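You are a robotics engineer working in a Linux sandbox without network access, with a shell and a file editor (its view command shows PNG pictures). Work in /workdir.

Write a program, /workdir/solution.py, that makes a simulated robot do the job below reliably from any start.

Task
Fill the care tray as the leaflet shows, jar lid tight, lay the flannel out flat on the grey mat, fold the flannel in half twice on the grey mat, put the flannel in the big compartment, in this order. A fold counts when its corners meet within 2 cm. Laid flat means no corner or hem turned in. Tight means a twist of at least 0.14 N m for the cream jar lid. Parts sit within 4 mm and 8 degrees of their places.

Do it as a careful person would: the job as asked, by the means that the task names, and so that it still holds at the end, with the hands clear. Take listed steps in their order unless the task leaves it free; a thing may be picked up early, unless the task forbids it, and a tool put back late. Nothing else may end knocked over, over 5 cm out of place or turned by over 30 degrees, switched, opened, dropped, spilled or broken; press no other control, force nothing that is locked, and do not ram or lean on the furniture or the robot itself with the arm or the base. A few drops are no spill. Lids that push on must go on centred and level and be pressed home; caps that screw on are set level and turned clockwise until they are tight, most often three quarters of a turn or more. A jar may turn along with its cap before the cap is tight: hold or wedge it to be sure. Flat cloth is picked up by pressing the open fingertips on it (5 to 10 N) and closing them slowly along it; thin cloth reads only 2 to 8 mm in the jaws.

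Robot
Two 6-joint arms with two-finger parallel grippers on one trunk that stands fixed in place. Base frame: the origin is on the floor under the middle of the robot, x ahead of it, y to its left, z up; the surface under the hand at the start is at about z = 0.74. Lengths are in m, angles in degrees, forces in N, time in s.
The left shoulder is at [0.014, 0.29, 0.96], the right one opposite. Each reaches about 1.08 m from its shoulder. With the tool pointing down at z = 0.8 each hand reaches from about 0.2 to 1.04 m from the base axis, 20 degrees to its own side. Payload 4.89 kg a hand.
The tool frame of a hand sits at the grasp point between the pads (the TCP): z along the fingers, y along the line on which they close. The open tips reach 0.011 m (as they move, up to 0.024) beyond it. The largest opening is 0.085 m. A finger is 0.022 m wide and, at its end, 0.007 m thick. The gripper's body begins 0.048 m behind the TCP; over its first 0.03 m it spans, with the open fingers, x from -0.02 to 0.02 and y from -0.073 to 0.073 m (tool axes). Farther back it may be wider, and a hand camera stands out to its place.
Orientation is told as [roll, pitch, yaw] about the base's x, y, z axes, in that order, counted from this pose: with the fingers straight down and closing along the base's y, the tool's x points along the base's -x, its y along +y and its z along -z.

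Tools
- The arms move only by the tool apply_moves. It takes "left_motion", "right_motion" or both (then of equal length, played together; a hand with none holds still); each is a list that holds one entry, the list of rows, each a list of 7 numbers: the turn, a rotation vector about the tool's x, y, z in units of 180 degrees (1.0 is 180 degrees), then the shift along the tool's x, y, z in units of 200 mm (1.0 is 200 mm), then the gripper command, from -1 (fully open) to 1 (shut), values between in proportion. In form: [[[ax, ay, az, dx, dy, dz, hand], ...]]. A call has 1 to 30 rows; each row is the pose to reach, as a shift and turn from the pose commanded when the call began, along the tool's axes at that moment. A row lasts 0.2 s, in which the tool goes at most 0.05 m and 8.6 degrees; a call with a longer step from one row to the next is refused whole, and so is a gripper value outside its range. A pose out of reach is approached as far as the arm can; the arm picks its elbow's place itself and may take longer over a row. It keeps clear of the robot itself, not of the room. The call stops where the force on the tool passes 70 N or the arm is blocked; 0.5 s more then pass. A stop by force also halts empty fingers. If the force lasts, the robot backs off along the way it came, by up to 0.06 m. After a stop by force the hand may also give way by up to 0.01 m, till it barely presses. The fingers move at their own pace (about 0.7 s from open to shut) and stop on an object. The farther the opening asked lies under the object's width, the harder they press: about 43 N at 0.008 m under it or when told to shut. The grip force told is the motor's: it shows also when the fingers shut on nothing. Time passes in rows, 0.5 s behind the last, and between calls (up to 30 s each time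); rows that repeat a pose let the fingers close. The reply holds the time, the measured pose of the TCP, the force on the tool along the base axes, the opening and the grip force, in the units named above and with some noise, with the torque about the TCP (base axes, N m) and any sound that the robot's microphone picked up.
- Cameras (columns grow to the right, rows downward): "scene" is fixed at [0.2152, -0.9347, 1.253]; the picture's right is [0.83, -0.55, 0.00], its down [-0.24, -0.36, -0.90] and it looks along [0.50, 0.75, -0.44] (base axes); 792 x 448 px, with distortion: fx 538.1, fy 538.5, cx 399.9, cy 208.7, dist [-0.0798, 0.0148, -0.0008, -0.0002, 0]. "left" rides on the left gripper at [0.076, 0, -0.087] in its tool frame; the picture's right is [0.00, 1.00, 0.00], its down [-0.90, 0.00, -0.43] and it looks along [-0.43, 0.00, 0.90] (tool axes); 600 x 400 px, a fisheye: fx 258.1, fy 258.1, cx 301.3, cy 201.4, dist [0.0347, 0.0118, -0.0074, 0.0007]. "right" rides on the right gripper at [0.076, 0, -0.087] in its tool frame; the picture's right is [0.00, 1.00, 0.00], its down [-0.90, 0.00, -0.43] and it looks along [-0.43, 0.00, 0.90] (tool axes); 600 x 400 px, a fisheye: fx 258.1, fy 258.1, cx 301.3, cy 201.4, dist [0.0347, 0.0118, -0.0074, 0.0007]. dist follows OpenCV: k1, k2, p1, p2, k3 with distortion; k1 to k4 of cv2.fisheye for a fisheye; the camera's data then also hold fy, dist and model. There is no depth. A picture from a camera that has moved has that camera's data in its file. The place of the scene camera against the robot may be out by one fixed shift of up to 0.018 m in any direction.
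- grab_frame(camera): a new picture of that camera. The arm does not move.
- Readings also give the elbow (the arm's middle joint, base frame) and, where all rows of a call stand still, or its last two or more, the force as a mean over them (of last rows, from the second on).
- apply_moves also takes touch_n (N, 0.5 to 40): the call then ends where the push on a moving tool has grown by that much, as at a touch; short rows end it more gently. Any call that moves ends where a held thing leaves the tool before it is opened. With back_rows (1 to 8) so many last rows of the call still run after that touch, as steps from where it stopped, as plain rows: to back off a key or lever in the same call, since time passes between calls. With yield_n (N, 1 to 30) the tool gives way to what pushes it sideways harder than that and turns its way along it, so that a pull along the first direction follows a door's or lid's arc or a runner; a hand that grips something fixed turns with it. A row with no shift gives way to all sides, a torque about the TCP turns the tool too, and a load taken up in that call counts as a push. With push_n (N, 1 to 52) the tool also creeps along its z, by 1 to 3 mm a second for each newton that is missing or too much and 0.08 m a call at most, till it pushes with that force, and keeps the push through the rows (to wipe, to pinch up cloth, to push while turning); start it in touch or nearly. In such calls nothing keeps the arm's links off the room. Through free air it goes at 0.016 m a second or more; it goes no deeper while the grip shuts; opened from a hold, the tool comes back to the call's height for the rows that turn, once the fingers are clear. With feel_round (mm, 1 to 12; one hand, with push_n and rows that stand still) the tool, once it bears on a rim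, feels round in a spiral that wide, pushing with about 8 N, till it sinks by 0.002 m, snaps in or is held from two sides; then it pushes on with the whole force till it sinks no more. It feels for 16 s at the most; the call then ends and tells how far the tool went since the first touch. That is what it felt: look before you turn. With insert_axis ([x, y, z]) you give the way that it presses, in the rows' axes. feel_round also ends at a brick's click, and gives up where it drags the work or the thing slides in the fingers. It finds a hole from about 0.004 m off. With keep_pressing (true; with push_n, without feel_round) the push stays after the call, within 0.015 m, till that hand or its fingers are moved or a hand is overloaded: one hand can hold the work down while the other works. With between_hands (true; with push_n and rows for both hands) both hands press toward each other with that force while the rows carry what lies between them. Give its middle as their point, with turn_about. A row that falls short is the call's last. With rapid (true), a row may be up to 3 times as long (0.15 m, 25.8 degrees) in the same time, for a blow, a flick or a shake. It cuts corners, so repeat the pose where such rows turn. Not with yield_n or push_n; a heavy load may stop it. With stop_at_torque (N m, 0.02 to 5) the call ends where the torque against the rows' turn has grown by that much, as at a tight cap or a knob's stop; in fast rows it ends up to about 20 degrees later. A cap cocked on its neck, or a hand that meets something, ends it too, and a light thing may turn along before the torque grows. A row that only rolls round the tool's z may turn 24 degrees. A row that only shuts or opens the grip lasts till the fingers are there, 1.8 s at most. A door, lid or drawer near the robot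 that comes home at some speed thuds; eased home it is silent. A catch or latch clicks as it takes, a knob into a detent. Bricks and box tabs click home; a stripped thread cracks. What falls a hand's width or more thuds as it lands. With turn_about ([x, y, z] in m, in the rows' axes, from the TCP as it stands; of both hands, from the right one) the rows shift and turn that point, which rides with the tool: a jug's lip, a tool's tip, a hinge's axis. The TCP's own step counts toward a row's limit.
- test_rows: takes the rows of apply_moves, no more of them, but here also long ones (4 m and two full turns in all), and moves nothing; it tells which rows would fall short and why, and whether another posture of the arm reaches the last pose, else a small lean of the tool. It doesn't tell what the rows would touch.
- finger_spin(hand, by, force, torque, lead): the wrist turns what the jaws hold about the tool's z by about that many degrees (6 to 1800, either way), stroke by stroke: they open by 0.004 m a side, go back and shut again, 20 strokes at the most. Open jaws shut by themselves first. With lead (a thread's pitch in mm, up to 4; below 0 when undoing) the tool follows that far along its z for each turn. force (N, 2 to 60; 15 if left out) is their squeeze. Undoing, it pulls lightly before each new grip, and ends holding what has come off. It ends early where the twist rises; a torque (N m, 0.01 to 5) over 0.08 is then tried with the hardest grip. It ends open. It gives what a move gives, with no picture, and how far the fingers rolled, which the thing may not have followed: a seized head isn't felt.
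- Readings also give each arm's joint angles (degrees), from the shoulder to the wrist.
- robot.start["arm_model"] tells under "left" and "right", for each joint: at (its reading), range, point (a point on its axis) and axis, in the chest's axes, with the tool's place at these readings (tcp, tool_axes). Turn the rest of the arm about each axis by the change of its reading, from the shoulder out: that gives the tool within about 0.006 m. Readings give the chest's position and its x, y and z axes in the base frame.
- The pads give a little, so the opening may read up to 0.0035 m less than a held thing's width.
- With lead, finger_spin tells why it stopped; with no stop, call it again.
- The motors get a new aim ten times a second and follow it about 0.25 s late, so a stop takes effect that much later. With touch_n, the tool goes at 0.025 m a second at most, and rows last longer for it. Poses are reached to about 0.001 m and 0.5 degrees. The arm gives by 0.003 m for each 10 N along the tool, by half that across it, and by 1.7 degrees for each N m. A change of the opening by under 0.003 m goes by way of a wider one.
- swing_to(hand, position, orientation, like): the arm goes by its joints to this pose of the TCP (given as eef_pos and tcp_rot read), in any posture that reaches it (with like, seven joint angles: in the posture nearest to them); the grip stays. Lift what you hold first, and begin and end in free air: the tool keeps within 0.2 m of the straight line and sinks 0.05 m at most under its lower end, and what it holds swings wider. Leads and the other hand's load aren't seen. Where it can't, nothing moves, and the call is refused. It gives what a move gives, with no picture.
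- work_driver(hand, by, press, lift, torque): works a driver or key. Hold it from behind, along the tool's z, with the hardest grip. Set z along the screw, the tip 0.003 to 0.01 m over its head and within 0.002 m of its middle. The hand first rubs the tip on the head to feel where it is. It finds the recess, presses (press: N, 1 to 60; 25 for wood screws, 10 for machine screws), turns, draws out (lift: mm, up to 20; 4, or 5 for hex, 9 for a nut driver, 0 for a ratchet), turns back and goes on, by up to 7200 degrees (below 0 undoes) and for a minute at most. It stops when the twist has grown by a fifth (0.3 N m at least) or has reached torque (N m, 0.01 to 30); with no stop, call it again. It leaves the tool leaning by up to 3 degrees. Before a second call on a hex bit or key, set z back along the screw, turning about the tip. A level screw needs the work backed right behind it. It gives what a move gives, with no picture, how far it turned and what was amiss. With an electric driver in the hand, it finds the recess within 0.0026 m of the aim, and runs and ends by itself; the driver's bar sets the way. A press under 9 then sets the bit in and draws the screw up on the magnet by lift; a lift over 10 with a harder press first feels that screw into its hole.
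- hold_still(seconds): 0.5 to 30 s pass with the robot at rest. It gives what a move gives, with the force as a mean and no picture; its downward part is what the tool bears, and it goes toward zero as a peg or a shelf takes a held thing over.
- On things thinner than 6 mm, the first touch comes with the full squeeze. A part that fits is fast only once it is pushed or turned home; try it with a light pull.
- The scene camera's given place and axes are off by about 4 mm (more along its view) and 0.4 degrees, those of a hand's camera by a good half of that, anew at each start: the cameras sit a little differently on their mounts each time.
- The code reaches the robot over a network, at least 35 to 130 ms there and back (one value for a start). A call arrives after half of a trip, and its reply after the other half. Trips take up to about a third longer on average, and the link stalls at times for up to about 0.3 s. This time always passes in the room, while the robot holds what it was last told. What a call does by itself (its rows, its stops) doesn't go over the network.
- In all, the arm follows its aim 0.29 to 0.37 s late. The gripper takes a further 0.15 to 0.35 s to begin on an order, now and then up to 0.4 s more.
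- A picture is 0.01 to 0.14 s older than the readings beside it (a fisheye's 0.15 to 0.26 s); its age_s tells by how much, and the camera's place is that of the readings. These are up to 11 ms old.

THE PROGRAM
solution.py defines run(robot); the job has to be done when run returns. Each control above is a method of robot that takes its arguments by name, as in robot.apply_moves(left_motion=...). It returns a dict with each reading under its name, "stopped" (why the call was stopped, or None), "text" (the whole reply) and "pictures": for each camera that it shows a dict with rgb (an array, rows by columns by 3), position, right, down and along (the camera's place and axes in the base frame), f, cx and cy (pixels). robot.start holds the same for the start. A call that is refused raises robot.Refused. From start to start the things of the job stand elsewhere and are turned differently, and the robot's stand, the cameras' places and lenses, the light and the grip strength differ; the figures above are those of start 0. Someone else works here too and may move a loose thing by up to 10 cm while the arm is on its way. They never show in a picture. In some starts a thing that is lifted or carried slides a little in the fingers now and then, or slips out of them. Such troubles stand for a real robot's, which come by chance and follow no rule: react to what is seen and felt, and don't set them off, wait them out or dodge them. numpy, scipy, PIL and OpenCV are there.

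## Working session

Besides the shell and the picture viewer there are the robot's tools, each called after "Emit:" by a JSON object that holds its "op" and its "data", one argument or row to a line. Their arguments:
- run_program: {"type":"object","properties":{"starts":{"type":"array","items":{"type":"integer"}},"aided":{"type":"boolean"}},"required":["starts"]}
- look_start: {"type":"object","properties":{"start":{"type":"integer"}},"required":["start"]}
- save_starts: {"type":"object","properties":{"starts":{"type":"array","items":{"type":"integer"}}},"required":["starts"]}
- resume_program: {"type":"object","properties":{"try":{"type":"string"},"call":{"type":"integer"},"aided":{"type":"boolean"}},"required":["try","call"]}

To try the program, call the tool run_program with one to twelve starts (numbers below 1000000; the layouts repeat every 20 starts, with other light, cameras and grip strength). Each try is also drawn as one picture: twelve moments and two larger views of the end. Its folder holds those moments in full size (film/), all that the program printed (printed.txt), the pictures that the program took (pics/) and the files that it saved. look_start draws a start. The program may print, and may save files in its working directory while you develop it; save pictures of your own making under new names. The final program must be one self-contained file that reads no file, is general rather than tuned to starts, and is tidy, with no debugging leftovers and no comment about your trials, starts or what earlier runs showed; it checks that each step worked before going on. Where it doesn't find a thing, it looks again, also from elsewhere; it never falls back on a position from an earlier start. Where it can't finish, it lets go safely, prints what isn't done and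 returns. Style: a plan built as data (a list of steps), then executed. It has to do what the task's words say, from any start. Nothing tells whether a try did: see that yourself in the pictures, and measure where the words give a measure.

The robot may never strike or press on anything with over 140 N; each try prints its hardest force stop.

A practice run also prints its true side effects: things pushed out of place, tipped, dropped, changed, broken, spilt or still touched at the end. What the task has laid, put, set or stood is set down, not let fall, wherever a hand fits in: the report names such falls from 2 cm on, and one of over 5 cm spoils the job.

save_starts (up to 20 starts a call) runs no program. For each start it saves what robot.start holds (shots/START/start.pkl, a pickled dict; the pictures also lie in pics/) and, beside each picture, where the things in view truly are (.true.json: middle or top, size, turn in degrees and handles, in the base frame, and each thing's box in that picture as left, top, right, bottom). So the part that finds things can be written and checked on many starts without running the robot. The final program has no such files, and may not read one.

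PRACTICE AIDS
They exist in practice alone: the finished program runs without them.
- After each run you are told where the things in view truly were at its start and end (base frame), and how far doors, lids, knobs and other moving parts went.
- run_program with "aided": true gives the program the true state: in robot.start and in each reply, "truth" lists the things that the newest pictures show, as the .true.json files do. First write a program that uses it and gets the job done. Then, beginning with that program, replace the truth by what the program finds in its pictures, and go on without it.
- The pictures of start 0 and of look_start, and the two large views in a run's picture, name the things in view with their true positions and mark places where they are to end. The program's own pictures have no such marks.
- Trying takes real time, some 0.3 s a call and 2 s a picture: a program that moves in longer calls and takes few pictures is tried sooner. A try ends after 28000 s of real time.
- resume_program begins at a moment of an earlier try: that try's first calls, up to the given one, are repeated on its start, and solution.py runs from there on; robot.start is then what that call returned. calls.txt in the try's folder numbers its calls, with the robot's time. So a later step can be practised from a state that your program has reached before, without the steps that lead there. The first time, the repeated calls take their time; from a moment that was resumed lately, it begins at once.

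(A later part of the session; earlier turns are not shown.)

```bash
cd /workdir && ls && wc -l src/*.py solution.py
```

```text
dev
pics
runs
shots
solution.py
src
start0
view
   226 src/a_base.py
   203 src/b_view.py
    88 src/c_job.py
   518 src/d_tray.py
   586 src/e_cloth.py
  1711 solution.py
  3332 total
```

Emit:
{"op": "run_program", "data": {
  "starts": [87,90,83,94,84,117,108,105,102,99,81,114],
  "aided": true
}}

```text
start 87: the program ran to its end; ended at 378 s after 150 calls; force stops 0; side effects: none; picture: runs/047_start87/film.png
truly, at the start (base frame, m): care tray middle [0.727, -0.146, 0.757], turned 92.0 degrees; black polish tin middle [0.62, -0.344, 0.751], turned -111.0 degrees; brown polish tin middle [0.7, -0.468, 0.751], turned 133.0 degrees; suede block middle [0.858, -0.414, 0.753], turned 148.0 degrees; horsehair brush middle [0.727, -0.334, 0.756], turned -111.0 degrees; shoe cream jar middle [0.792, -0.475, 0.762], turned -89.0 degrees; cream jar lid middle [0.984, -0.24, 0.747], turned 120.0 degrees; flannel middle [0.827, 0.333, 0.757], its own corners [[0.725, 0.353, 0.742], [0.824, 0.304, 0.741], [0.917, 0.271, 0.741], [0.828, 0.426, 0.744]], 24% lying open; grey mat top [0.778, 0.095, 0.742], turned -90.0 degrees; big compartment top [0.799, -0.144, 0.747], turned 92.0 degrees
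truly, at the end (base frame, m): care tray middle [0.722, -0.2, 0.756], turned 93.0 degrees; black polish tin middle [0.62, -0.344, 0.751], turned -111.0 degrees; brown polish tin middle [0.7, -0.468, 0.751], turned 133.0 degrees; suede block middle [0.858, -0.414, 0.753], turned 148.0 degrees; horsehair brush middle [0.727, -0.348, 0.756], turned -112.0 degrees; shoe cream jar middle [0.792, -0.475, 0.762], turned -89.0 degrees; cream jar lid middle [0.984, -0.24, 0.747], turned 120.0 degrees; flannel middle [0.794, -0.202, 0.753], its own corners [[0.723, -0.146, 0.759], [0.743, -0.156, 0.756], [0.727, -0.142, 0.748], [0.727, -0.135, 0.756]], 26% lying open; grey mat top [0.778, 0.095, 0.742], turned -90.0 degrees; big compartment top [0.794, -0.196, 0.746], turned 93.0 degrees; right blue pump middle [0.729, 0.636, 0.781], turned 180.0 degrees; leaflet middle [1.047, 0.12, 0.873], turned -90.0 degrees; left blue pump middle [0.818, 0.636, 0.781], turned 180.0 degrees; heel lift middle [0.835, -0.603, 0.752], turned -90.0 degrees

start 90: the program ran to its end; ended at 272 s after 105 calls; force stops 0; side effects: none; picture: runs/047_start90/film.png
truly, at the start (base frame, m): care tray middle [0.682, -0.25, 0.756], turned -91.0 degrees; black polish tin middle [0.652, -0.46, 0.751], turned -117.0 degrees; brown polish tin middle [0.69, -0.56, 0.751], turned 166.0 degrees; suede block middle [0.899, -0.513, 0.753], turned -180.0 degrees; horsehair brush middle [0.393, -0.385, 0.756], turned 15.0 degrees; shoe cream jar middle [0.83, -0.396, 0.762], turned -109.0 degrees; cream jar lid middle [0.777, -0.49, 0.747], turned -97.0 degrees; flannel middle [0.735, 0.324, 0.756], its own corners [[0.634, 0.346, 0.744], [0.722, 0.289, 0.741], [0.829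, 0.265, 0.741], [0.745, 0.393, 0.741]], 27% lying open; grey mat top [0.728, 0.045, 0.742], turned -90.0 degrees; big compartment top [0.61, -0.249, 0.746], turned -91.0 degrees; leaflet middle [0.991, 0.06, 0.873], turned -89.0 degrees; heel block middle [0.617, -0.653, 0.754], turned -90.0 degrees; heel trim middle [0.701, -0.653, 0.756], turned -90.0 degrees; drying sachet middle [0.856, 0.475, 0.748], turned -90.0 degrees; heel lift middle [0.785, -0.653, 0.752], turned -90.0 degrees
truly, at the end (base frame, m): care tray middle [0.682, -0.25, 0.756], turned -91.0 degrees; black polish tin middle [0.652, -0.46, 0.751], turned -117.0 degrees; brown polish tin middle [0.69, -0.56, 0.751], turned 166.0 degrees; suede block middle [0.899, -0.513, 0.753], turned -180.0 degrees; horsehair brush middle [0.393, -0.385, 0.756], turned 15.0 degrees; shoe cream jar middle [0.83, -0.396, 0.762], turned -109.0 degrees; cream jar lid middle [0.777, -0.49, 0.747], turned -97.0 degrees; flannel middle [0.714, 0.01, 0.752], its own corners [[0.76, -0.006, 0.743], [0.708, 0.108, 0.757], [0.741, 0.1, 0.76], [0.806, 0.001, 0.75]], 33% lying open; grey mat top [0.728, 0.045, 0.742], turned -90.0 degrees; big compartment top [0.61, -0.249, 0.746], turned -91.0 degrees; right blue pump middle [0.679, 0.586, 0.781], turned 180.0 degrees; heel block middle [0.617, -0.653, 0.754], turned -90.0 degrees; left blue pump middle [0.768, 0.586, 0.781], turned 180.0 degrees; heel trim middle [0.701, -0.653, 0.756], turned -90.0 degrees; steel shank middle [0.667, -0.731, 0.772], turned -90.0 degrees

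start 83: the program ran to its end; ended at 264 s after 102 calls; force stops 0; side effects: none; picture: runs/047_start83/film.png
truly, at the start (base frame, m): care tray middle [0.682, -0.304, 0.756], turned -89.0 degrees; black polish tin middle [0.433, -0.412, 0.751], turned 48.0 degrees; brown polish tin middle [0.594, -0.578, 0.751], turned -95.0 degrees; suede block middle [0.701, -0.591, 0.753], turned 53.0 degrees; horsehair brush middle [0.735, -0.507, 0.756], turned -15.0 degrees; shoe cream jar middle [0.985, -0.354, 0.762], turned 102.0 degrees; cream jar lid middle [0.845, -0.573, 0.747], turned -156.0 degrees; flannel middle [0.737, 0.224, 0.757], its own corners [[0.638, 0.228, 0.744], [0.723, 0.189, 0.741], [0.832, 0.16, 0.743], [0.72, 0.274, 0.741]], 25% lying open; grey mat top [0.728, -0.005, 0.742], turned -90.0 degrees; big compartment top [0.61, -0.305, 0.746], turned -89.0 degrees; leaflet middle [0.992, 0.0, 0.873], turned -92.0 degrees; heel block middle [0.617, -0.703, 0.754], turned -90.0 degrees
truly, at the end (base frame, m): care tray middle [0.682, -0.304, 0.756], turned -89.0 degrees; black polish tin middle [0.433, -0.412, 0.751], turned 48.0 degrees; brown polish tin middle [0.594, -0.578, 0.751], turned -95.0 degrees; suede block middle [0.701, -0.591, 0.753], turned 53.0 degrees; horsehair brush middle [0.735, -0.507, 0.756], turned -15.0 degrees; shoe cream jar middle [0.985, -0.354, 0.762], turned 102.0 degrees; cream jar lid middle [0.845, -0.573, 0.747], turned -156.0 degrees; flannel middle [0.715, -0.014, 0.746], its own corners [[0.578, -0.005, 0.75], [0.57, 0.001, 0.746], [0.813, 0.099, 0.746], [0.817, 0.07, 0.748]], 50% lying open; grey mat top [0.728, -0.005, 0.742], turned -90.0 degrees; big compartment top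 [0.61, -0.305, 0.746], turned -89.0 degrees; right blue pump middle [0.679, 0.537, 0.781], turned -180.0 degrees; heel block middle [0.617, -0.703, 0.754], turned -90.0 degrees; left blue pump middle [0.768, 0.537, 0.781], turned -180.0 degrees; heel trim middle [0.701, -0.703, 0.756], turned -90.0 degrees; steel shank middle [0.668, -0.781, 0.772], turned -90.0 degrees

start 94: the program ran to its end; ended at 395 s after 148 calls; force stops 0; side effects: none; picture: runs/047_start94/film.png
truly, at the start (base frame, m): care tray middle [0.73, -0.163, 0.756], turned -90.0 degrees; black polish tin middle [0.513, -0.265, 0.751], turned -98.0 degrees; brown polish tin middle [0.512, -0.367, 0.751], turned -177.0 degrees; suede block middle [0.683, -0.38, 0.753], turned 38.0 degrees; horsehair brush middle [0.782, -0.412, 0.756], turned 45.0 degrees; shoe cream jar middle [0.606, -0.4, 0.762], turned 75.0 degrees; cream jar lid middle [0.875, -0.317, 0.747], turned -125.0 degrees; flannel middle [0.715, 0.414, 0.756], its own corners [[0.634, 0.448, 0.749], [0.708, 0.386, 0.741], [0.797, 0.343, 0.741], [0.729, 0.5, 0.741]], 24% lying open; grey mat top [0.728, 0.145, 0.742], turned -90.0 degrees; big compartment top [0.658, -0.163, 0.746], turned -90.0 degrees; heel block middle [0.617, -0.553, 0.754], turned -90.0 degrees; heel trim middle [0.701, -0.553, 0.756], turned -90.0 degrees
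truly, at the end (base frame, m): care tray middle [0.73, -0.163, 0.756], turned -90.0 degrees; black polish tin middle [0.513, -0.265, 0.751], turned -98.0 degrees; brown polish tin middle [0.512, -0.367, 0.751], turned -177.0 degrees; suede block middle [0.683, -0.38, 0.753], turned 38.0 degrees; horsehair brush middle [0.782, -0.412, 0.756], turned 45.0 degrees; shoe cream jar middle [0.606, -0.4, 0.762], turned 75.0 degrees; cream jar lid middle [0.875, -0.317, 0.747], turned -125.0 degrees; flannel middle [0.654, -0.161, 0.751], its own corners [[0.592, -0.086, 0.748], [0.585, -0.115, 0.748], [0.586, -0.112, 0.756], [0.59, -0.095, 0.747]], 27% lying open; grey mat top [0.728, 0.145, 0.742], turned -90.0 degrees; big compartment top [0.658, -0.163, 0.746], turned -90.0 degrees; right blue pump middle [0.679, 0.686, 0.781], turned 180.0 degrees; left blue pump middle [0.768, 0.686, 0.781], turned 180.0 degrees; heel trim middle [0.701, -0.553, 0.756], turned -90.0 degrees; heel block middle [0.617, -0.553, 0.754], turned -90.0 degrees; heel lift middle [0.785, -0.553, 0.752], turned -90.0 degrees; leaflet middle [0.995, 0.161, 0.873], turned -90.0 degrees

start 84: the program ran to its end; ended at 181 s after 77 calls; force stops 0; side effects: none; picture: runs/047_start84/film.png
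truly, at the start (base frame, m): care tray middle [0.743, -0.176, 0.756], turned -90.0 degrees; black polish tin middle [0.415, -0.23, 0.751], turned -91.0 degrees; brown polish tin middle [0.913, -0.408, 0.751], turned -96.0 degrees; suede block middle [0.819, -0.429, 0.753], turned -97.0 degrees; horsehair brush middle [0.484, -0.439, 0.756], turned -147.0 degrees; shoe cream jar middle [0.661, -0.383, 0.762], turned 11.0 degrees; cream jar lid middle [0.861, -0.339, 0.747], turned -174.0 degrees; flannel middle [0.73, 0.397, 0.753], its own corners [[0.619, 0.367, 0.747], [0.734, 0.355, 0.741], [0.838, 0.38, 0.741], [0.737, 0.518, 0.741]], 30% lying open; grey mat top [0.728, 0.145, 0.742], turned -90.0 degrees; big compartment top [0.671, -0.177, 0.746], turned -90.0 degrees; heel trim middle [0.701, -0.553, 0.756], turned -90.0 degrees; heel block middle [0.617, -0.553, 0.754], turned -90.0 degrees; heel lift middle [0.785, -0.553, 0.752], turned -90.0 degrees; leaflet middle [0.99, 0.155, 0.873], turned -89.0 degrees; heel tip middle [0.869, -0.553, 0.758], turned -90.0 degrees; steel shank middle [0.667, -0.631, 0.772], turned -90.0 degrees
truly, at the end (base frame, m): care tray middle [0.743, -0.176, 0.756], turned -90.0 degrees; black polish tin middle [0.415, -0.23, 0.751], turned -91.0 degrees; brown polish tin middle [0.913, -0.408, 0.751], turned -96.0 degrees; suede block middle [0.819, -0.429, 0.753], turned -97.0 degrees; horsehair brush middle [0.484, -0.439, 0.756], turned -147.0 degrees; shoe cream jar middle [0.661, -0.383, 0.762], turned 11.0 degrees; cream jar lid middle [0.861, -0.339, 0.747], turned -174.0 degrees; flannel middle [0.714, 0.109, 0.751], its own corners [[0.753, 0.169, 0.743], [0.723, 0.213, 0.743], [0.734, 0.204, 0.746],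 [0.798, 0.097, 0.743]], 34% lying open; grey mat top [0.728, 0.145, 0.742], turned -90.0 degrees; big compartment top [0.671, -0.177, 0.746], turned -90.0 degrees; right blue pump middle [0.679, 0.686, 0.781], turned 180.0 degrees; heel block middle [0.617, -0.553, 0.754], turned -90.0 degrees; left blue pump middle [0.768, 0.686, 0.781], turned 180.0 degrees; heel trim middle [0.701, -0.553, 0.756], turned -90.0 degrees; steel shank middle [0.667, -0.631, 0.772], turned -90.0 degrees

start 117: the program ran to its end; ended at 386 s after 149 calls; force stops 0; side effects: none; picture: runs/047_start117/film.png
truly, at the start (base frame, m): care tray middle [0.701, 0.006, 0.758], turned 175.0 degrees; black polish tin middle [0.612, -0.349, 0.751], turned -10.0 degrees; brown polish tin middle [0.807, -0.255, 0.751], turned 176.0 degrees; suede block middle [0.765, -0.329, 0.753], turned 70.0 degrees; horsehair brush middle [0.593, -0.244, 0.756], turned -5.0 degrees; shoe cream jar middle [0.893, -0.307, 0.762], turned -48.0 degrees; cream jar lid middle [0.511, -0.347, 0.747], turned 59.0 degrees; flannel middle [0.65, 0.443, 0.754], its own corners [[0.525, 0.414, 0.742], [0.632, 0.402, 0.741], [0.764, 0.395, 0.741], [0.617, 0.529, 0.743]], 33% lying open; grey mat top [0.678, 0.195, 0.742], turned -90.0 degrees; big compartment top [0.707, 0.078, 0.749], turned 175.0 degrees; leaflet middle [0.946, 0.214, 0.873], turned -88.0 degrees
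truly, at the end (base frame, m): care tray middle [0.699, -0.17, 0.756], turned 175.0 degrees; black polish tin middle [0.61, -0.391, 0.752], turned -14.0 degrees; brown polish tin middle [0.814, -0.258, 0.752], turned -176.0 degrees; suede block middle [0.763, -0.355, 0.753], turned 85.0 degrees; horsehair brush middle [0.591, -0.346, 0.756], turned -5.0 degrees; shoe cream jar middle [0.893, -0.307, 0.762], turned -48.0 degrees; cream jar lid middle [0.511, -0.347, 0.747], turned 59.0 degrees; flannel middle [0.657, 0.198, 0.745], its own corners [[0.784, 0.061, 0.748], [0.526, 0.074, 0.744], [0.526, 0.31, 0.743], [0.774, 0.316, 0.748]], 94% lying open; grey mat top [0.678, 0.195, 0.742], turned -90.0 degrees; big compartment top [0.706, -0.098, 0.746], turned 175.0 degrees; right blue pump middle [0.629, 0.736, 0.781], turned 180.0 degrees; heel block middle [0.567, -0.503, 0.754], turned -90.0 degrees; left blue pump middle [0.718, 0.736, 0.781], turned 180.0 degrees; heel trim middle [0.651, -0.503, 0.756], turned -90.0 degrees; steel shank middle [0.617, -0.581, 0.772], turned -90.0 degrees; pulp toe form middle [0.806, 0.716, 0.755], turned -180.0 degrees

start 108: the program ran to its end; ended at 380 s after 146 calls; force stops 0; side effects: none; picture: runs/047_start108/film.png
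truly, at the start (base frame, m): care tray middle [0.648, -0.155, 0.756], turned -90.0 degrees; black polish tin middle [0.351, -0.261, 0.751], turned 175.0 degrees; brown polish tin middle [0.476, -0.451, 0.751], turned 13.0 degrees; suede block middle [0.907, -0.282, 0.753], turned -49.0 degrees; horsehair brush middle [0.481, -0.357, 0.756], turned -178.0 degrees; shoe cream jar middle [0.652, -0.329, 0.762], turned 5.0 degrees; cream jar lid middle [0.625, -0.42, 0.747], turned 41.0 degrees; flannel middle [0.603, 0.386, 0.759], its own corners [[0.502, 0.413, 0.741], [0.597, 0.354, 0.741], [0.683, 0.308, 0.743], [0.634, 0.463, 0.741]], 26% lying open; grey mat top [0.628, 0.145, 0.742], turned -90.0 degrees; big compartment top [0.576, -0.155, 0.746], turned -90.0 degrees; heel trim middle [0.601, -0.553, 0.756], turned -90.0 degrees; leaflet middle [0.897, 0.17, 0.873], turned -90.0 degrees; heel block middle [0.517, -0.553, 0.754], turned -90.0 degrees; heel lift middle [0.685, -0.553, 0.752], turned -90.0 degrees; heel tip middle [0.769, -0.553, 0.758], turned -90.0 degrees; steel shank middle [0.568, -0.631, 0.772], turned -90.0 degrees
truly, at the end (base frame, m): care tray middle [0.648, -0.155, 0.756], turned -90.0 degrees; black polish tin middle [0.351, -0.261, 0.751], turned 175.0 degrees; brown polish tin middle [0.476, -0.451, 0.751], turned 13.0 degrees; suede block middle [0.907, -0.282, 0.753], turned -49.0 degrees; horsehair brush middle [0.481, -0.357, 0.756], turned -178.0 degrees; shoe cream jar middle [0.652, -0.329, 0.762], turned 5.0 degrees; cream jar lid middle [0.625, -0.42, 0.747], turned 41.0 degrees; flannel middle [0.575, -0.154, 0.752], its own corners [[0.515, -0.076, 0.75], [0.508, -0.095, 0.749], [0.512, -0.101, 0.754], [0.514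, -0.098, 0.751]], 27% lying open; grey mat top [0.628, 0.145, 0.742], turned -90.0 degrees; big compartment top [0.576, -0.155, 0.746], turned -90.0 degrees; right blue pump middle [0.579, 0.687, 0.781], turned -180.0 degrees; left blue pump middle [0.668, 0.687, 0.781], turned -180.0 degrees; pulp toe form middle [0.756, 0.666, 0.755], turned -180.0 degrees; drying sachet middle [0.756, 0.575, 0.748], turned -90.0 degrees; pulp toe form middle [0.756, 0.766, 0.755], turned -180.0 degrees; shoe stick middle [0.822, 0.665, 0.759], turned -180.0 degrees

start 105: the program ran to its end; ended at 281 s after 109 calls; force stops 0; side effects: none; picture: runs/047_start105/film.png
truly, at the start (base frame, m): care tray middle [0.674, -0.254, 0.756], turned -99.0 degrees; black polish tin middle [0.961, -0.513, 0.751], turned -45.0 degrees; brown polish tin middle [0.74, -0.529, 0.751], turned -77.0 degrees; suede block middle [0.894, -0.427, 0.753], turned -27.0 degrees; horsehair brush middle [0.758, -0.426, 0.756], turned -171.0 degrees; shoe cream jar middle [0.956, -0.366, 0.762], turned -9.0 degrees; cream jar lid middle [0.631, -0.463, 0.747], turned -158.0 degrees; flannel middle [0.797, 0.316, 0.754], its own corners [[0.697, 0.268, 0.741], [0.805, 0.264, 0.741], [0.912, 0.301, 0.741], [0.788, 0.404, 0.743]], 33% lying open; grey mat top [0.778, 0.045, 0.742], turned -90.0 degrees; big compartment top [0.603, -0.242, 0.746], turned -99.0 degrees
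truly, at the end (base frame, m): care tray middle [0.674, -0.254, 0.756], turned -99.0 degrees; black polish tin middle [0.961, -0.513, 0.751], turned -45.0 degrees; brown polish tin middle [0.74, -0.529, 0.751], turned -77.0 degrees; suede block middle [0.894, -0.427, 0.753], turned -27.0 degrees; horsehair brush middle [0.758, -0.426, 0.756], turned -171.0 degrees; shoe cream jar middle [0.956, -0.366, 0.762], turned -9.0 degrees; cream jar lid middle [0.631, -0.463, 0.747], turned -158.0 degrees; flannel middle [0.602, -0.245, 0.752], its own corners [[0.556, -0.167, 0.752], [0.558, -0.169, 0.748], [0.551, -0.17, 0.747], [0.55, -0.177, 0.756]], 25% lying open; grey mat top [0.778, 0.045, 0.742], turned -90.0 degrees; big compartment top [0.603, -0.242, 0.746], turned -99.0 degrees; right blue pump middle [0.729, 0.586, 0.781], turned 180.0 degrees; left blue pump middle [0.818, 0.586, 0.781], turned 180.0 degrees

start 102: the program ran to its end; ended at 453 s after 180 calls; force stops 0; side effects: none; picture: runs/047_start102/film.png
truly, at the start (base frame, m): care tray middle [0.617, -0.1, 0.758], turned 161.0 degrees; black polish tin middle [0.573, -0.376, 0.751], turned 146.0 degrees; brown polish tin middle [0.845, -0.252, 0.751], turned 104.0 degrees; suede block middle [0.763, -0.36, 0.753], turned 151.0 degrees; horsehair brush middle [0.439, -0.371, 0.756], turned 132.0 degrees; shoe cream jar middle [0.775, -0.455, 0.762], turned -128.0 degrees; cream jar lid middle [0.693, -0.52, 0.747], turned 81.0 degrees; flannel middle [0.685, 0.362, 0.759], its own corners [[0.592, 0.398, 0.741], [0.68, 0.335, 0.741], [0.771, 0.292, 0.741], [0.693, 0.435, 0.741]], 23% lying open; grey mat top [0.678, 0.095, 0.742], turned -90.0 degrees;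 big compartment top [0.64, -0.032, 0.748], turned 161.0 degrees; heel trim middle [0.651, -0.603, 0.756], turned -90.0 degrees; heel lift middle [0.735, -0.603, 0.752], turned -90.0 degrees; heel block middle [0.567, -0.603, 0.754], turned -90.0 degrees
truly, at the end (base frame, m): care tray middle [0.61, -0.283, 0.756], turned 160.0 degrees; black polish tin middle [0.553, -0.47, 0.752], turned 111.0 degrees; brown polish tin middle [0.845, -0.252, 0.751], turned 104.0 degrees; suede block middle [0.763, -0.36, 0.753], turned 151.0 degrees; horsehair brush middle [0.429, -0.383, 0.756], turned 117.0 degrees; shoe cream jar middle [0.775, -0.455, 0.762], turned -128.0 degrees; cream jar lid middle [0.693, -0.52, 0.747], turned 81.0 degrees; flannel middle [0.662, 0.097, 0.744], its own corners [[0.539, 0.009, 0.743], [0.542, 0.204, 0.743], [0.794, 0.228, 0.743], [0.792, -0.036, 0.743]], 92% lying open; grey mat top [0.678, 0.095, 0.742], turned -90.0 degrees; big compartment top [0.634, -0.216, 0.746], turned 160.0 degrees; right blue pump middle [0.629, 0.637, 0.781], turned -180.0 degrees; heel block middle [0.567, -0.603, 0.754], turned -90.0 degrees; left blue pump middle [0.718, 0.637, 0.781], turned -180.0 degrees; heel trim middle [0.651, -0.603, 0.756], turned -90.0 degrees; steel shank middle [0.618, -0.681, 0.772], turned -90.0 degrees; pulp toe form middle [0.806, 0.616, 0.755], turned -180.0 degrees

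start 99: the program ran to its end; ended at 377 s after 148 calls; force stops 1, the hardest at 70 N; side effects: none; picture: runs/047_start99/film.png
truly, at the start (base frame, m): care tray middle [0.648, -0.22, 0.756], turned -84.0 degrees; black polish tin middle [0.695, -0.469, 0.751], turned -169.0 degrees; brown polish tin middle [0.421, -0.46, 0.751], turned -69.0 degrees; suede block middle [0.526, -0.427, 0.753], turned 24.0 degrees; horsehair brush middle [0.658, -0.374, 0.756], turned -9.0 degrees; shoe cream jar middle [0.979, -0.403, 0.762], turned 26.0 degrees; cream jar lid middle [0.909, -0.298, 0.747], turned 6.0 degrees; flannel middle [0.725, 0.369, 0.761], its own corners [[0.63, 0.385, 0.742], [0.717, 0.334, 0.741], [0.833, 0.337, 0.741], [0.717, 0.443, 0.741]], 24% lying open; grey mat top [0.678, 0.095, 0.742], turned -90.0 degrees; big compartment top [0.577, -0.227, 0.746], turned -84.0 degrees; leaflet middle [0.947, 0.12, 0.873], turned -90.0 degrees; heel block middle [0.567, -0.603, 0.754], turned -90.0 degrees
truly, at the end (base frame, m): care tray middle [0.648, -0.22, 0.756], turned -84.0 degrees; black polish tin middle [0.695, -0.469, 0.751], turned -169.0 degrees; brown polish tin middle [0.421, -0.46, 0.751], turned -69.0 degrees; suede block middle [0.526, -0.427, 0.753], turned 24.0 degrees; horsehair brush middle [0.658, -0.374, 0.756], turned -9.0 degrees; shoe cream jar middle [0.979, -0.403, 0.762], turned 26.0 degrees; cream jar lid middle [0.909, -0.298, 0.747], turned 6.0 degrees; flannel middle [0.576, -0.234, 0.751], its own corners [[0.498, -0.189, 0.747], [0.503, -0.185, 0.752], [0.508, -0.169, 0.751], [0.506, -0.183, 0.752]], 26% lying open; grey mat top [0.678, 0.095, 0.742], turned -90.0 degrees;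 big compartment top [0.577, -0.227, 0.746], turned -84.0 degrees; right blue pump middle [0.629, 0.637, 0.781], turned -180.0 degrees; left blue pump middle [0.718, 0.637, 0.781], turned -180.0 degrees; heel trim middle [0.651, -0.603, 0.756], turned -90.0 degrees; heel block middle [0.567, -0.603, 0.754], turned -90.0 degrees; pulp toe form middle [0.806, 0.616, 0.755], turned -180.0 degrees; heel lift middle [0.735, -0.603, 0.752], turned -90.0 degrees

start 81: the program ran to its end; ended at 393 s after 151 calls; force stops 0; side effects: none; picture: runs/047_start81/film.png
truly, at the start (base frame, m): care tray middle [0.606, -0.196, 0.756], turned -88.0 degrees; black polish tin middle [0.585, -0.341, 0.751], turned -90.0 degrees; brown polish tin middle [0.746, -0.432, 0.751], turned 10.0 degrees; suede block middle [0.607, -0.442, 0.753], turned -165.0 degrees; horsehair brush middle [0.704, -0.35, 0.756], turned -16.0 degrees; shoe cream jar middle [0.825, -0.324, 0.762], turned 128.0 degrees; cream jar lid middle [0.521, -0.509, 0.747], turned -135.0 degrees; flannel middle [0.676, 0.332, 0.758], its own corners [[0.576, 0.344, 0.741], [0.675, 0.302, 0.741], [0.76, 0.264, 0.744], [0.683, 0.407, 0.741]], 25% lying open; grey mat top [0.678, 0.095, 0.742], turned -90.0 degrees; big compartment top [0.534, -0.199, 0.746], turned -88.0 degrees; leaflet middle [0.947, 0.12, 0.873], turned -90.0 degrees; heel trim middle [0.651, -0.603, 0.756], turned -90.0 degrees; heel lift middle [0.735, -0.603, 0.752], turned -90.0 degrees; heel block middle [0.567, -0.603, 0.754], turned -90.0 degrees; heel tip middle [0.819, -0.603, 0.758], turned -90.0 degrees; steel shank middle [0.618, -0.681, 0.772], turned -90.0 degrees
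truly, at the end (base frame, m): care tray middle [0.606, -0.196, 0.756], turned -88.0 degrees; black polish tin middle [0.585, -0.341, 0.751], turned -90.0 degrees; brown polish tin middle [0.746, -0.432, 0.751], turned 10.0 degrees; suede block middle [0.607, -0.442, 0.753], turned -165.0 degrees; horsehair brush middle [0.704, -0.35, 0.756], turned -16.0 degrees; shoe cream jar middle [0.825, -0.324, 0.762], turned 128.0 degrees; cream jar lid middle [0.521, -0.509, 0.747], turned -135.0 degrees; flannel middle [0.537, -0.196, 0.751], its own corners [[0.474, -0.129, 0.753], [0.472, -0.134, 0.747], [0.477, -0.125, 0.747], [0.472, -0.147, 0.762]], 26% lying open; grey mat top [0.678, 0.095, 0.742], turned -90.0 degrees; big compartment top [0.534, -0.199, 0.746], turned -88.0 degrees; right blue pump middle [0.629, 0.637, 0.781], turned -180.0 degrees; left blue pump middle [0.718, 0.637, 0.781], turned -180.0 degrees; pulp toe form middle [0.806, 0.616, 0.755], turned -180.0 degrees; drying sachet middle [0.806, 0.525, 0.748], turned -90.0 degrees; heel block middle [0.567, -0.603, 0.754], turned -90.0 degrees; pulp toe form middle [0.806, 0.716, 0.755], turned -180.0 degrees

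start 114: the program ran to its end; ended at 268 s after 110 calls; force stops 0; side effects: none; picture: runs/047_start114/film.png
truly, at the start (base frame, m): care tray middle [0.73, -0.163, 0.756], turned -90.0 degrees; black polish tin middle [0.513, -0.265, 0.751], turned -98.0 degrees; brown polish tin middle [0.512, -0.367, 0.751], turned -177.0 degrees; suede block middle [0.683, -0.38, 0.753], turned 38.0 degrees; horsehair brush middle [0.782, -0.412, 0.756], turned 45.0 degrees; shoe cream jar middle [0.606, -0.4, 0.762], turned 75.0 degrees; cream jar lid middle [0.875, -0.317, 0.747], turned -125.0 degrees; flannel middle [0.715, 0.414, 0.756], its own corners [[0.634, 0.448, 0.749], [0.708, 0.386, 0.741], [0.797, 0.343, 0.741], [0.729, 0.5, 0.741]], 24% lying open; grey mat top [0.728, 0.145, 0.742], turned -90.0 degrees; big compartment top [0.658, -0.163, 0.746], turned -90.0 degrees; heel block middle [0.617, -0.553, 0.754], turned -90.0 degrees; heel trim middle [0.701, -0.553, 0.756], turned -90.0 degrees; heel lift middle [0.785, -0.553, 0.752], turned -90.0 degrees
truly, at the end (base frame, m): care tray middle [0.73, -0.163, 0.756], turned -90.0 degrees; black polish tin middle [0.513, -0.265, 0.751], turned -98.0 degrees; brown polish tin middle [0.512, -0.367, 0.751], turned -177.0 degrees; suede block middle [0.683, -0.38, 0.753], turned 38.0 degrees; horsehair brush middle [0.782, -0.412, 0.756], turned 45.0 degrees; shoe cream jar middle [0.606, -0.4, 0.762], turned 75.0 degrees; cream jar lid middle [0.875, -0.317, 0.747], turned -125.0 degrees; flannel middle [0.666, -0.161, 0.751], its own corners [[0.6, -0.105, 0.747], [0.605, -0.087, 0.748], [0.607, -0.084, 0.753], [0.63, -0.096, 0.758]], 27% lying open; grey mat top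 [0.728, 0.145, 0.742], turned -90.0 degrees; big compartment top [0.658, -0.163, 0.746], turned -90.0 degrees; right blue pump middle [0.679, 0.686, 0.781], turned 180.0 degrees; left blue pump middle [0.768, 0.686, 0.781], turned 180.0 degrees; heel trim middle [0.701, -0.553, 0.756], turned -90.0 degrees; heel block middle [0.617, -0.553, 0.754], turned -90.0 degrees; heel lift middle [0.785, -0.553, 0.752], turned -90.0 degrees; leaflet middle [0.995, 0.161, 0.873], turned -90.0 degrees
```

```bash
cd /workdir && python3 dev/story.py 047
```

```text
02 
    CYCLE .23(inf) .42(5.1)R+ .68(1.9)N- 1.01(iron11,14,3,5) 1.00(iron8,8,4,6) 1.00(iron8r,6,3,1) 1.00(iron6,7r,3,3) 1.01(1.0)N+ 1.02(iron8,11,0,1) 1.01(iron3,9r,2,1) 1.03(iron4,8,1,2) 1.03(1.3)N- 
    TROUBLE the flannel does not lie flat
05 
    CYCLE .34(15.1) .38(3.8)R+ .73(0.7)N- [FLAT s1.03 o0.98] w2.1,2.8 [[134,-2,-2],[-131,-1,0],[-134,2,3],[131,1,1]][267.0,133.0] [fold1 s0.53 o0.51 gap 5 5] w3.6,3.8 [[2,3,1],[4,-10,-4],[-5,3,-4],[-1,4,7]][136.0,136.0] [fold2 s0.28 o0.27 gap 18] [[2,3,1],[4,-9,-3],[-5,2,-3],[-2,4,6]][137.0,136.0] [fold2 s0.28 o0.27 gap 16] [[4,-1,1],[3,-4,-3],[0,3,-4],[-7,2,5]][139.0,135.0] [stowed s0.28 o0.25 gap 13]
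08 
    CYCLE .27(inf) .32(6.5)R+ .58(7.4)R+ .63(3.5)R+ .91(4.4)N- 1.00(iron4,4,16,5) [FLAT s1.03 o0.97] w2.5,2.7 [[-135,0,-1],[-129,-8,4],[131,5,1],[133,3,-2]][267.0,130.0] [fold1 s0.52 o0.50 gap 3 11] w3.1,2.1 [[15,-3,-4],[-6,4,-2],[-6,0,4],[-4,0,0]][143.0,136.0] [fold2 s0.29 o0.27 gap 23] [[16,-3,-3],[-5,4,-1],[-7,0,3],[-4,0,1]][143.0,136.0] [fold2 s0.29 o0.27 gap 23] [[17,-2,-1],[-3,4,-2],[-9,0,3],[-5,-2,0]][140.0,148.0] [stowed s0.31 o0.27 gap 25]
14 
    CYCLE .25(inf) .42(3.1)R+ .96(1.3)N- [FLAT s1.04 o1.00] w2.9,2.2 [[-126,5,0],[-138,3,-3],[128,7,3],[137,-16,2]][270.0,135.0] [fold1 s0.55 o0.52 gap 12 24] w2.2,2.8 [[-17,8,-4],[2,7,-3],[4,7,4],[11,-22,4]][137.0,141.0] [fold2 s0.29 o0.28 gap 41] [[-17,8,-3],[1,7,-2],[4,8,1],[12,-22,5]][137.0,142.0] [fold2 s0.29 o0.28 gap 42] [[-13,9,-5],[5,6,-4],[8,5,1],[-1,-20,6]][146.0,139.0] [stowed s0.30 o0.27 gap 33]
17 
    CYCLE .35(inf) .48(4.0)R+ .94(0.8)N- .94(2.5)N+ .94(1.8)N- .96(2.0)xshort .40(6.1)R+ .46(5.1)R+ 1.00(2.2)N- 
    TROUBLE the flannel does not lie flat
81 
    CYCLE .26(inf) .36(5.0)R+ .41(5.4)R+ .51(4.1)R+ 1.00(iron5,8,17,3) 1.01(iron5,0,12,3) 1.00(iron5,0,12r,3) [FLAT s1.03 o0.97] w2.8,2.3 [[139,5,-3],[-122,5,2],[-141,-15,-4],[124,6,5]][270.0,135.0] [fold1 s0.55 o0.53 gap 17 28] w2.3,2.4 [[4,6,0],[1,0,-5],[8,-12,-5],[-13,7,9]][136.0,137.0] [fold2 s0.28 o0.26 gap 31] [[4,6,0],[2,-1,-4],[7,-12,-4],[-13,7,8]][136.0,137.0] [fold2 s0.28 o0.27 gap 31] [[5,0,1],[0,2,-5],[9,-3,-5],[-13,2,10]][138.0,139.0] [stowed s0.29 o0.26 gap 27]
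83 
    CYCLE .25(inf) .42(6.4)R+ .51(5.6)R+ .95(1.3)N- [FLAT s1.04 o0.99] w1.7,2.8 [[-130,-7,3],[-136,3,-1],[132,14,0],[134,-9,0]][269.0,138.0] [fold1 s0.55 o0.52 gap 12 23] again:l 
    TROUBLE stopped in row 2 (left hand): the held thing left th
84 
    CYCLE .32(5.1)R+ 1.05(iron5,1,11,5) [FLAT s1.05 o0.98] w2.4,2.4 [[-136,0,-2],[-131,-2,0],[135,1,5],[132,0,-3]][269.0,133.0] [fold1 s0.54 o0.51 gap 6 8] w2.1,2.1 [[0,-2,-1],[-8,51,-1],[-2,38,2],[10,-86,-1]][145.0,172.0] [fold2 s0.36 o0.34 gap 138] 
    TROUBLE the second fold is not neat
87 
    CYCLE .25(inf) .42(5.4)R+ .54(2.5)R+ 1.01(0.4)N- 1.03(iron3,3,6,13) [FLAT s1.01 o0.96] w2.4,1.8 [[130,1,7],[135,-12,-1],[-128,6,-1],[-137,4,-3]][270.0,132.0] [fold1 s0.53 o0.51 gap 8 16] w1.3,2.4 [[-3,9,6],[-10,-8,4],[4,-6,-9],[8,5,-2]][135.0,142.0] [fold2 s0.28 o0.26 gap 23] [[-2,12,2],[-9,-9,5],[4,-8,-6],[7,5,0]][135.0,143.0] [fold2 s0.28 o0.26 gap 23] [[-1,7,4],[-11,-13,1],[3,3,-7],[10,3,1]][146.0,135.0] [stowed s0.29 o0.26 gap 26]
90 
    CYCLE .28(inf) .35(9.6) .50(6.7)R+ .80(0.9)N- [FLAT s1.03 o0.98] w2.4,2.1 [[-135,1,-2],[-125,3,3],[140,4,-2],[121,-8,2]][271.0,130.0] [fold1 s0.53 o0.50 gap 11 23] w2.3,1.9 [[0,-57,-9],[-40,62,5],[-8,50,8],[47,-55,-2]][168.0,148.0] [fold2 s0.36 o0.33 gap 145] 
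    TROUBLE the second fold is not neat
94 
    CYCLE .25(inf) .40(4.5)R+ .52(1.6)R+ 1.01(0.9)N- 1.01(iron6,2,11,14) 1.02(iron4,1,1,8) [FLAT s1.01 o0.96] w2.5,2.5 [[-135,-1,-1],[133,-1,-3],[133,1,4],[-131,1,0]][266.0,133.0] [fold1 s0.53 o0.51 gap 5 7] w2.3,2.0 [[14,-6,-4],[-5,2,0],[-3,-1,9],[-6,5,-4]][139.0,134.0] [fold2 s0.28 o0.26 gap 22] [[14,-6,-4],[-5,2,0],[-3,-1,7],[-6,5,-4]][139.0,134.0] [fold2 s0.28 o0.26 gap 22] [[16,-4,-2],[-13,3,-2],[-10,2,6],[7,-2,-3]][138.0,146.0] [stowed s0.30 o0.27 gap 29]
99 
    CYCLE .25(inf) .29(3.2) .47(4.5)R+ .88(0.6)N- .99(iron0,7,3,8) 1.01(iron2,10r,6,2) [FLAT s1.01 o0.97] w1.9,1.6 [[-134,-7,1],[-132,0,-1],[137,3,-1],[129,4,0]][266.0,132.0] [fold1 s0.52 o0.50 gap 7 8] again:l w2.7,2.3 [[-6,5,-2],[-8,4,6],[15,-6,-2],[-1,-3,-1]][139.0,139.0] [fold2 s0.29 o0.27 gap 26] [[-7,5,-2],[-9,4,4],[15,-6,-2],[0,-3,-1]][139.0,139.0] [fold2 s0.29 o0.27 gap 26] [[-7,7,-3],[-3,1,2],[12,-6,1],[-2,-2,2]][141.0,141.0] [stowed s0.30 o0.26 gap 22]
```

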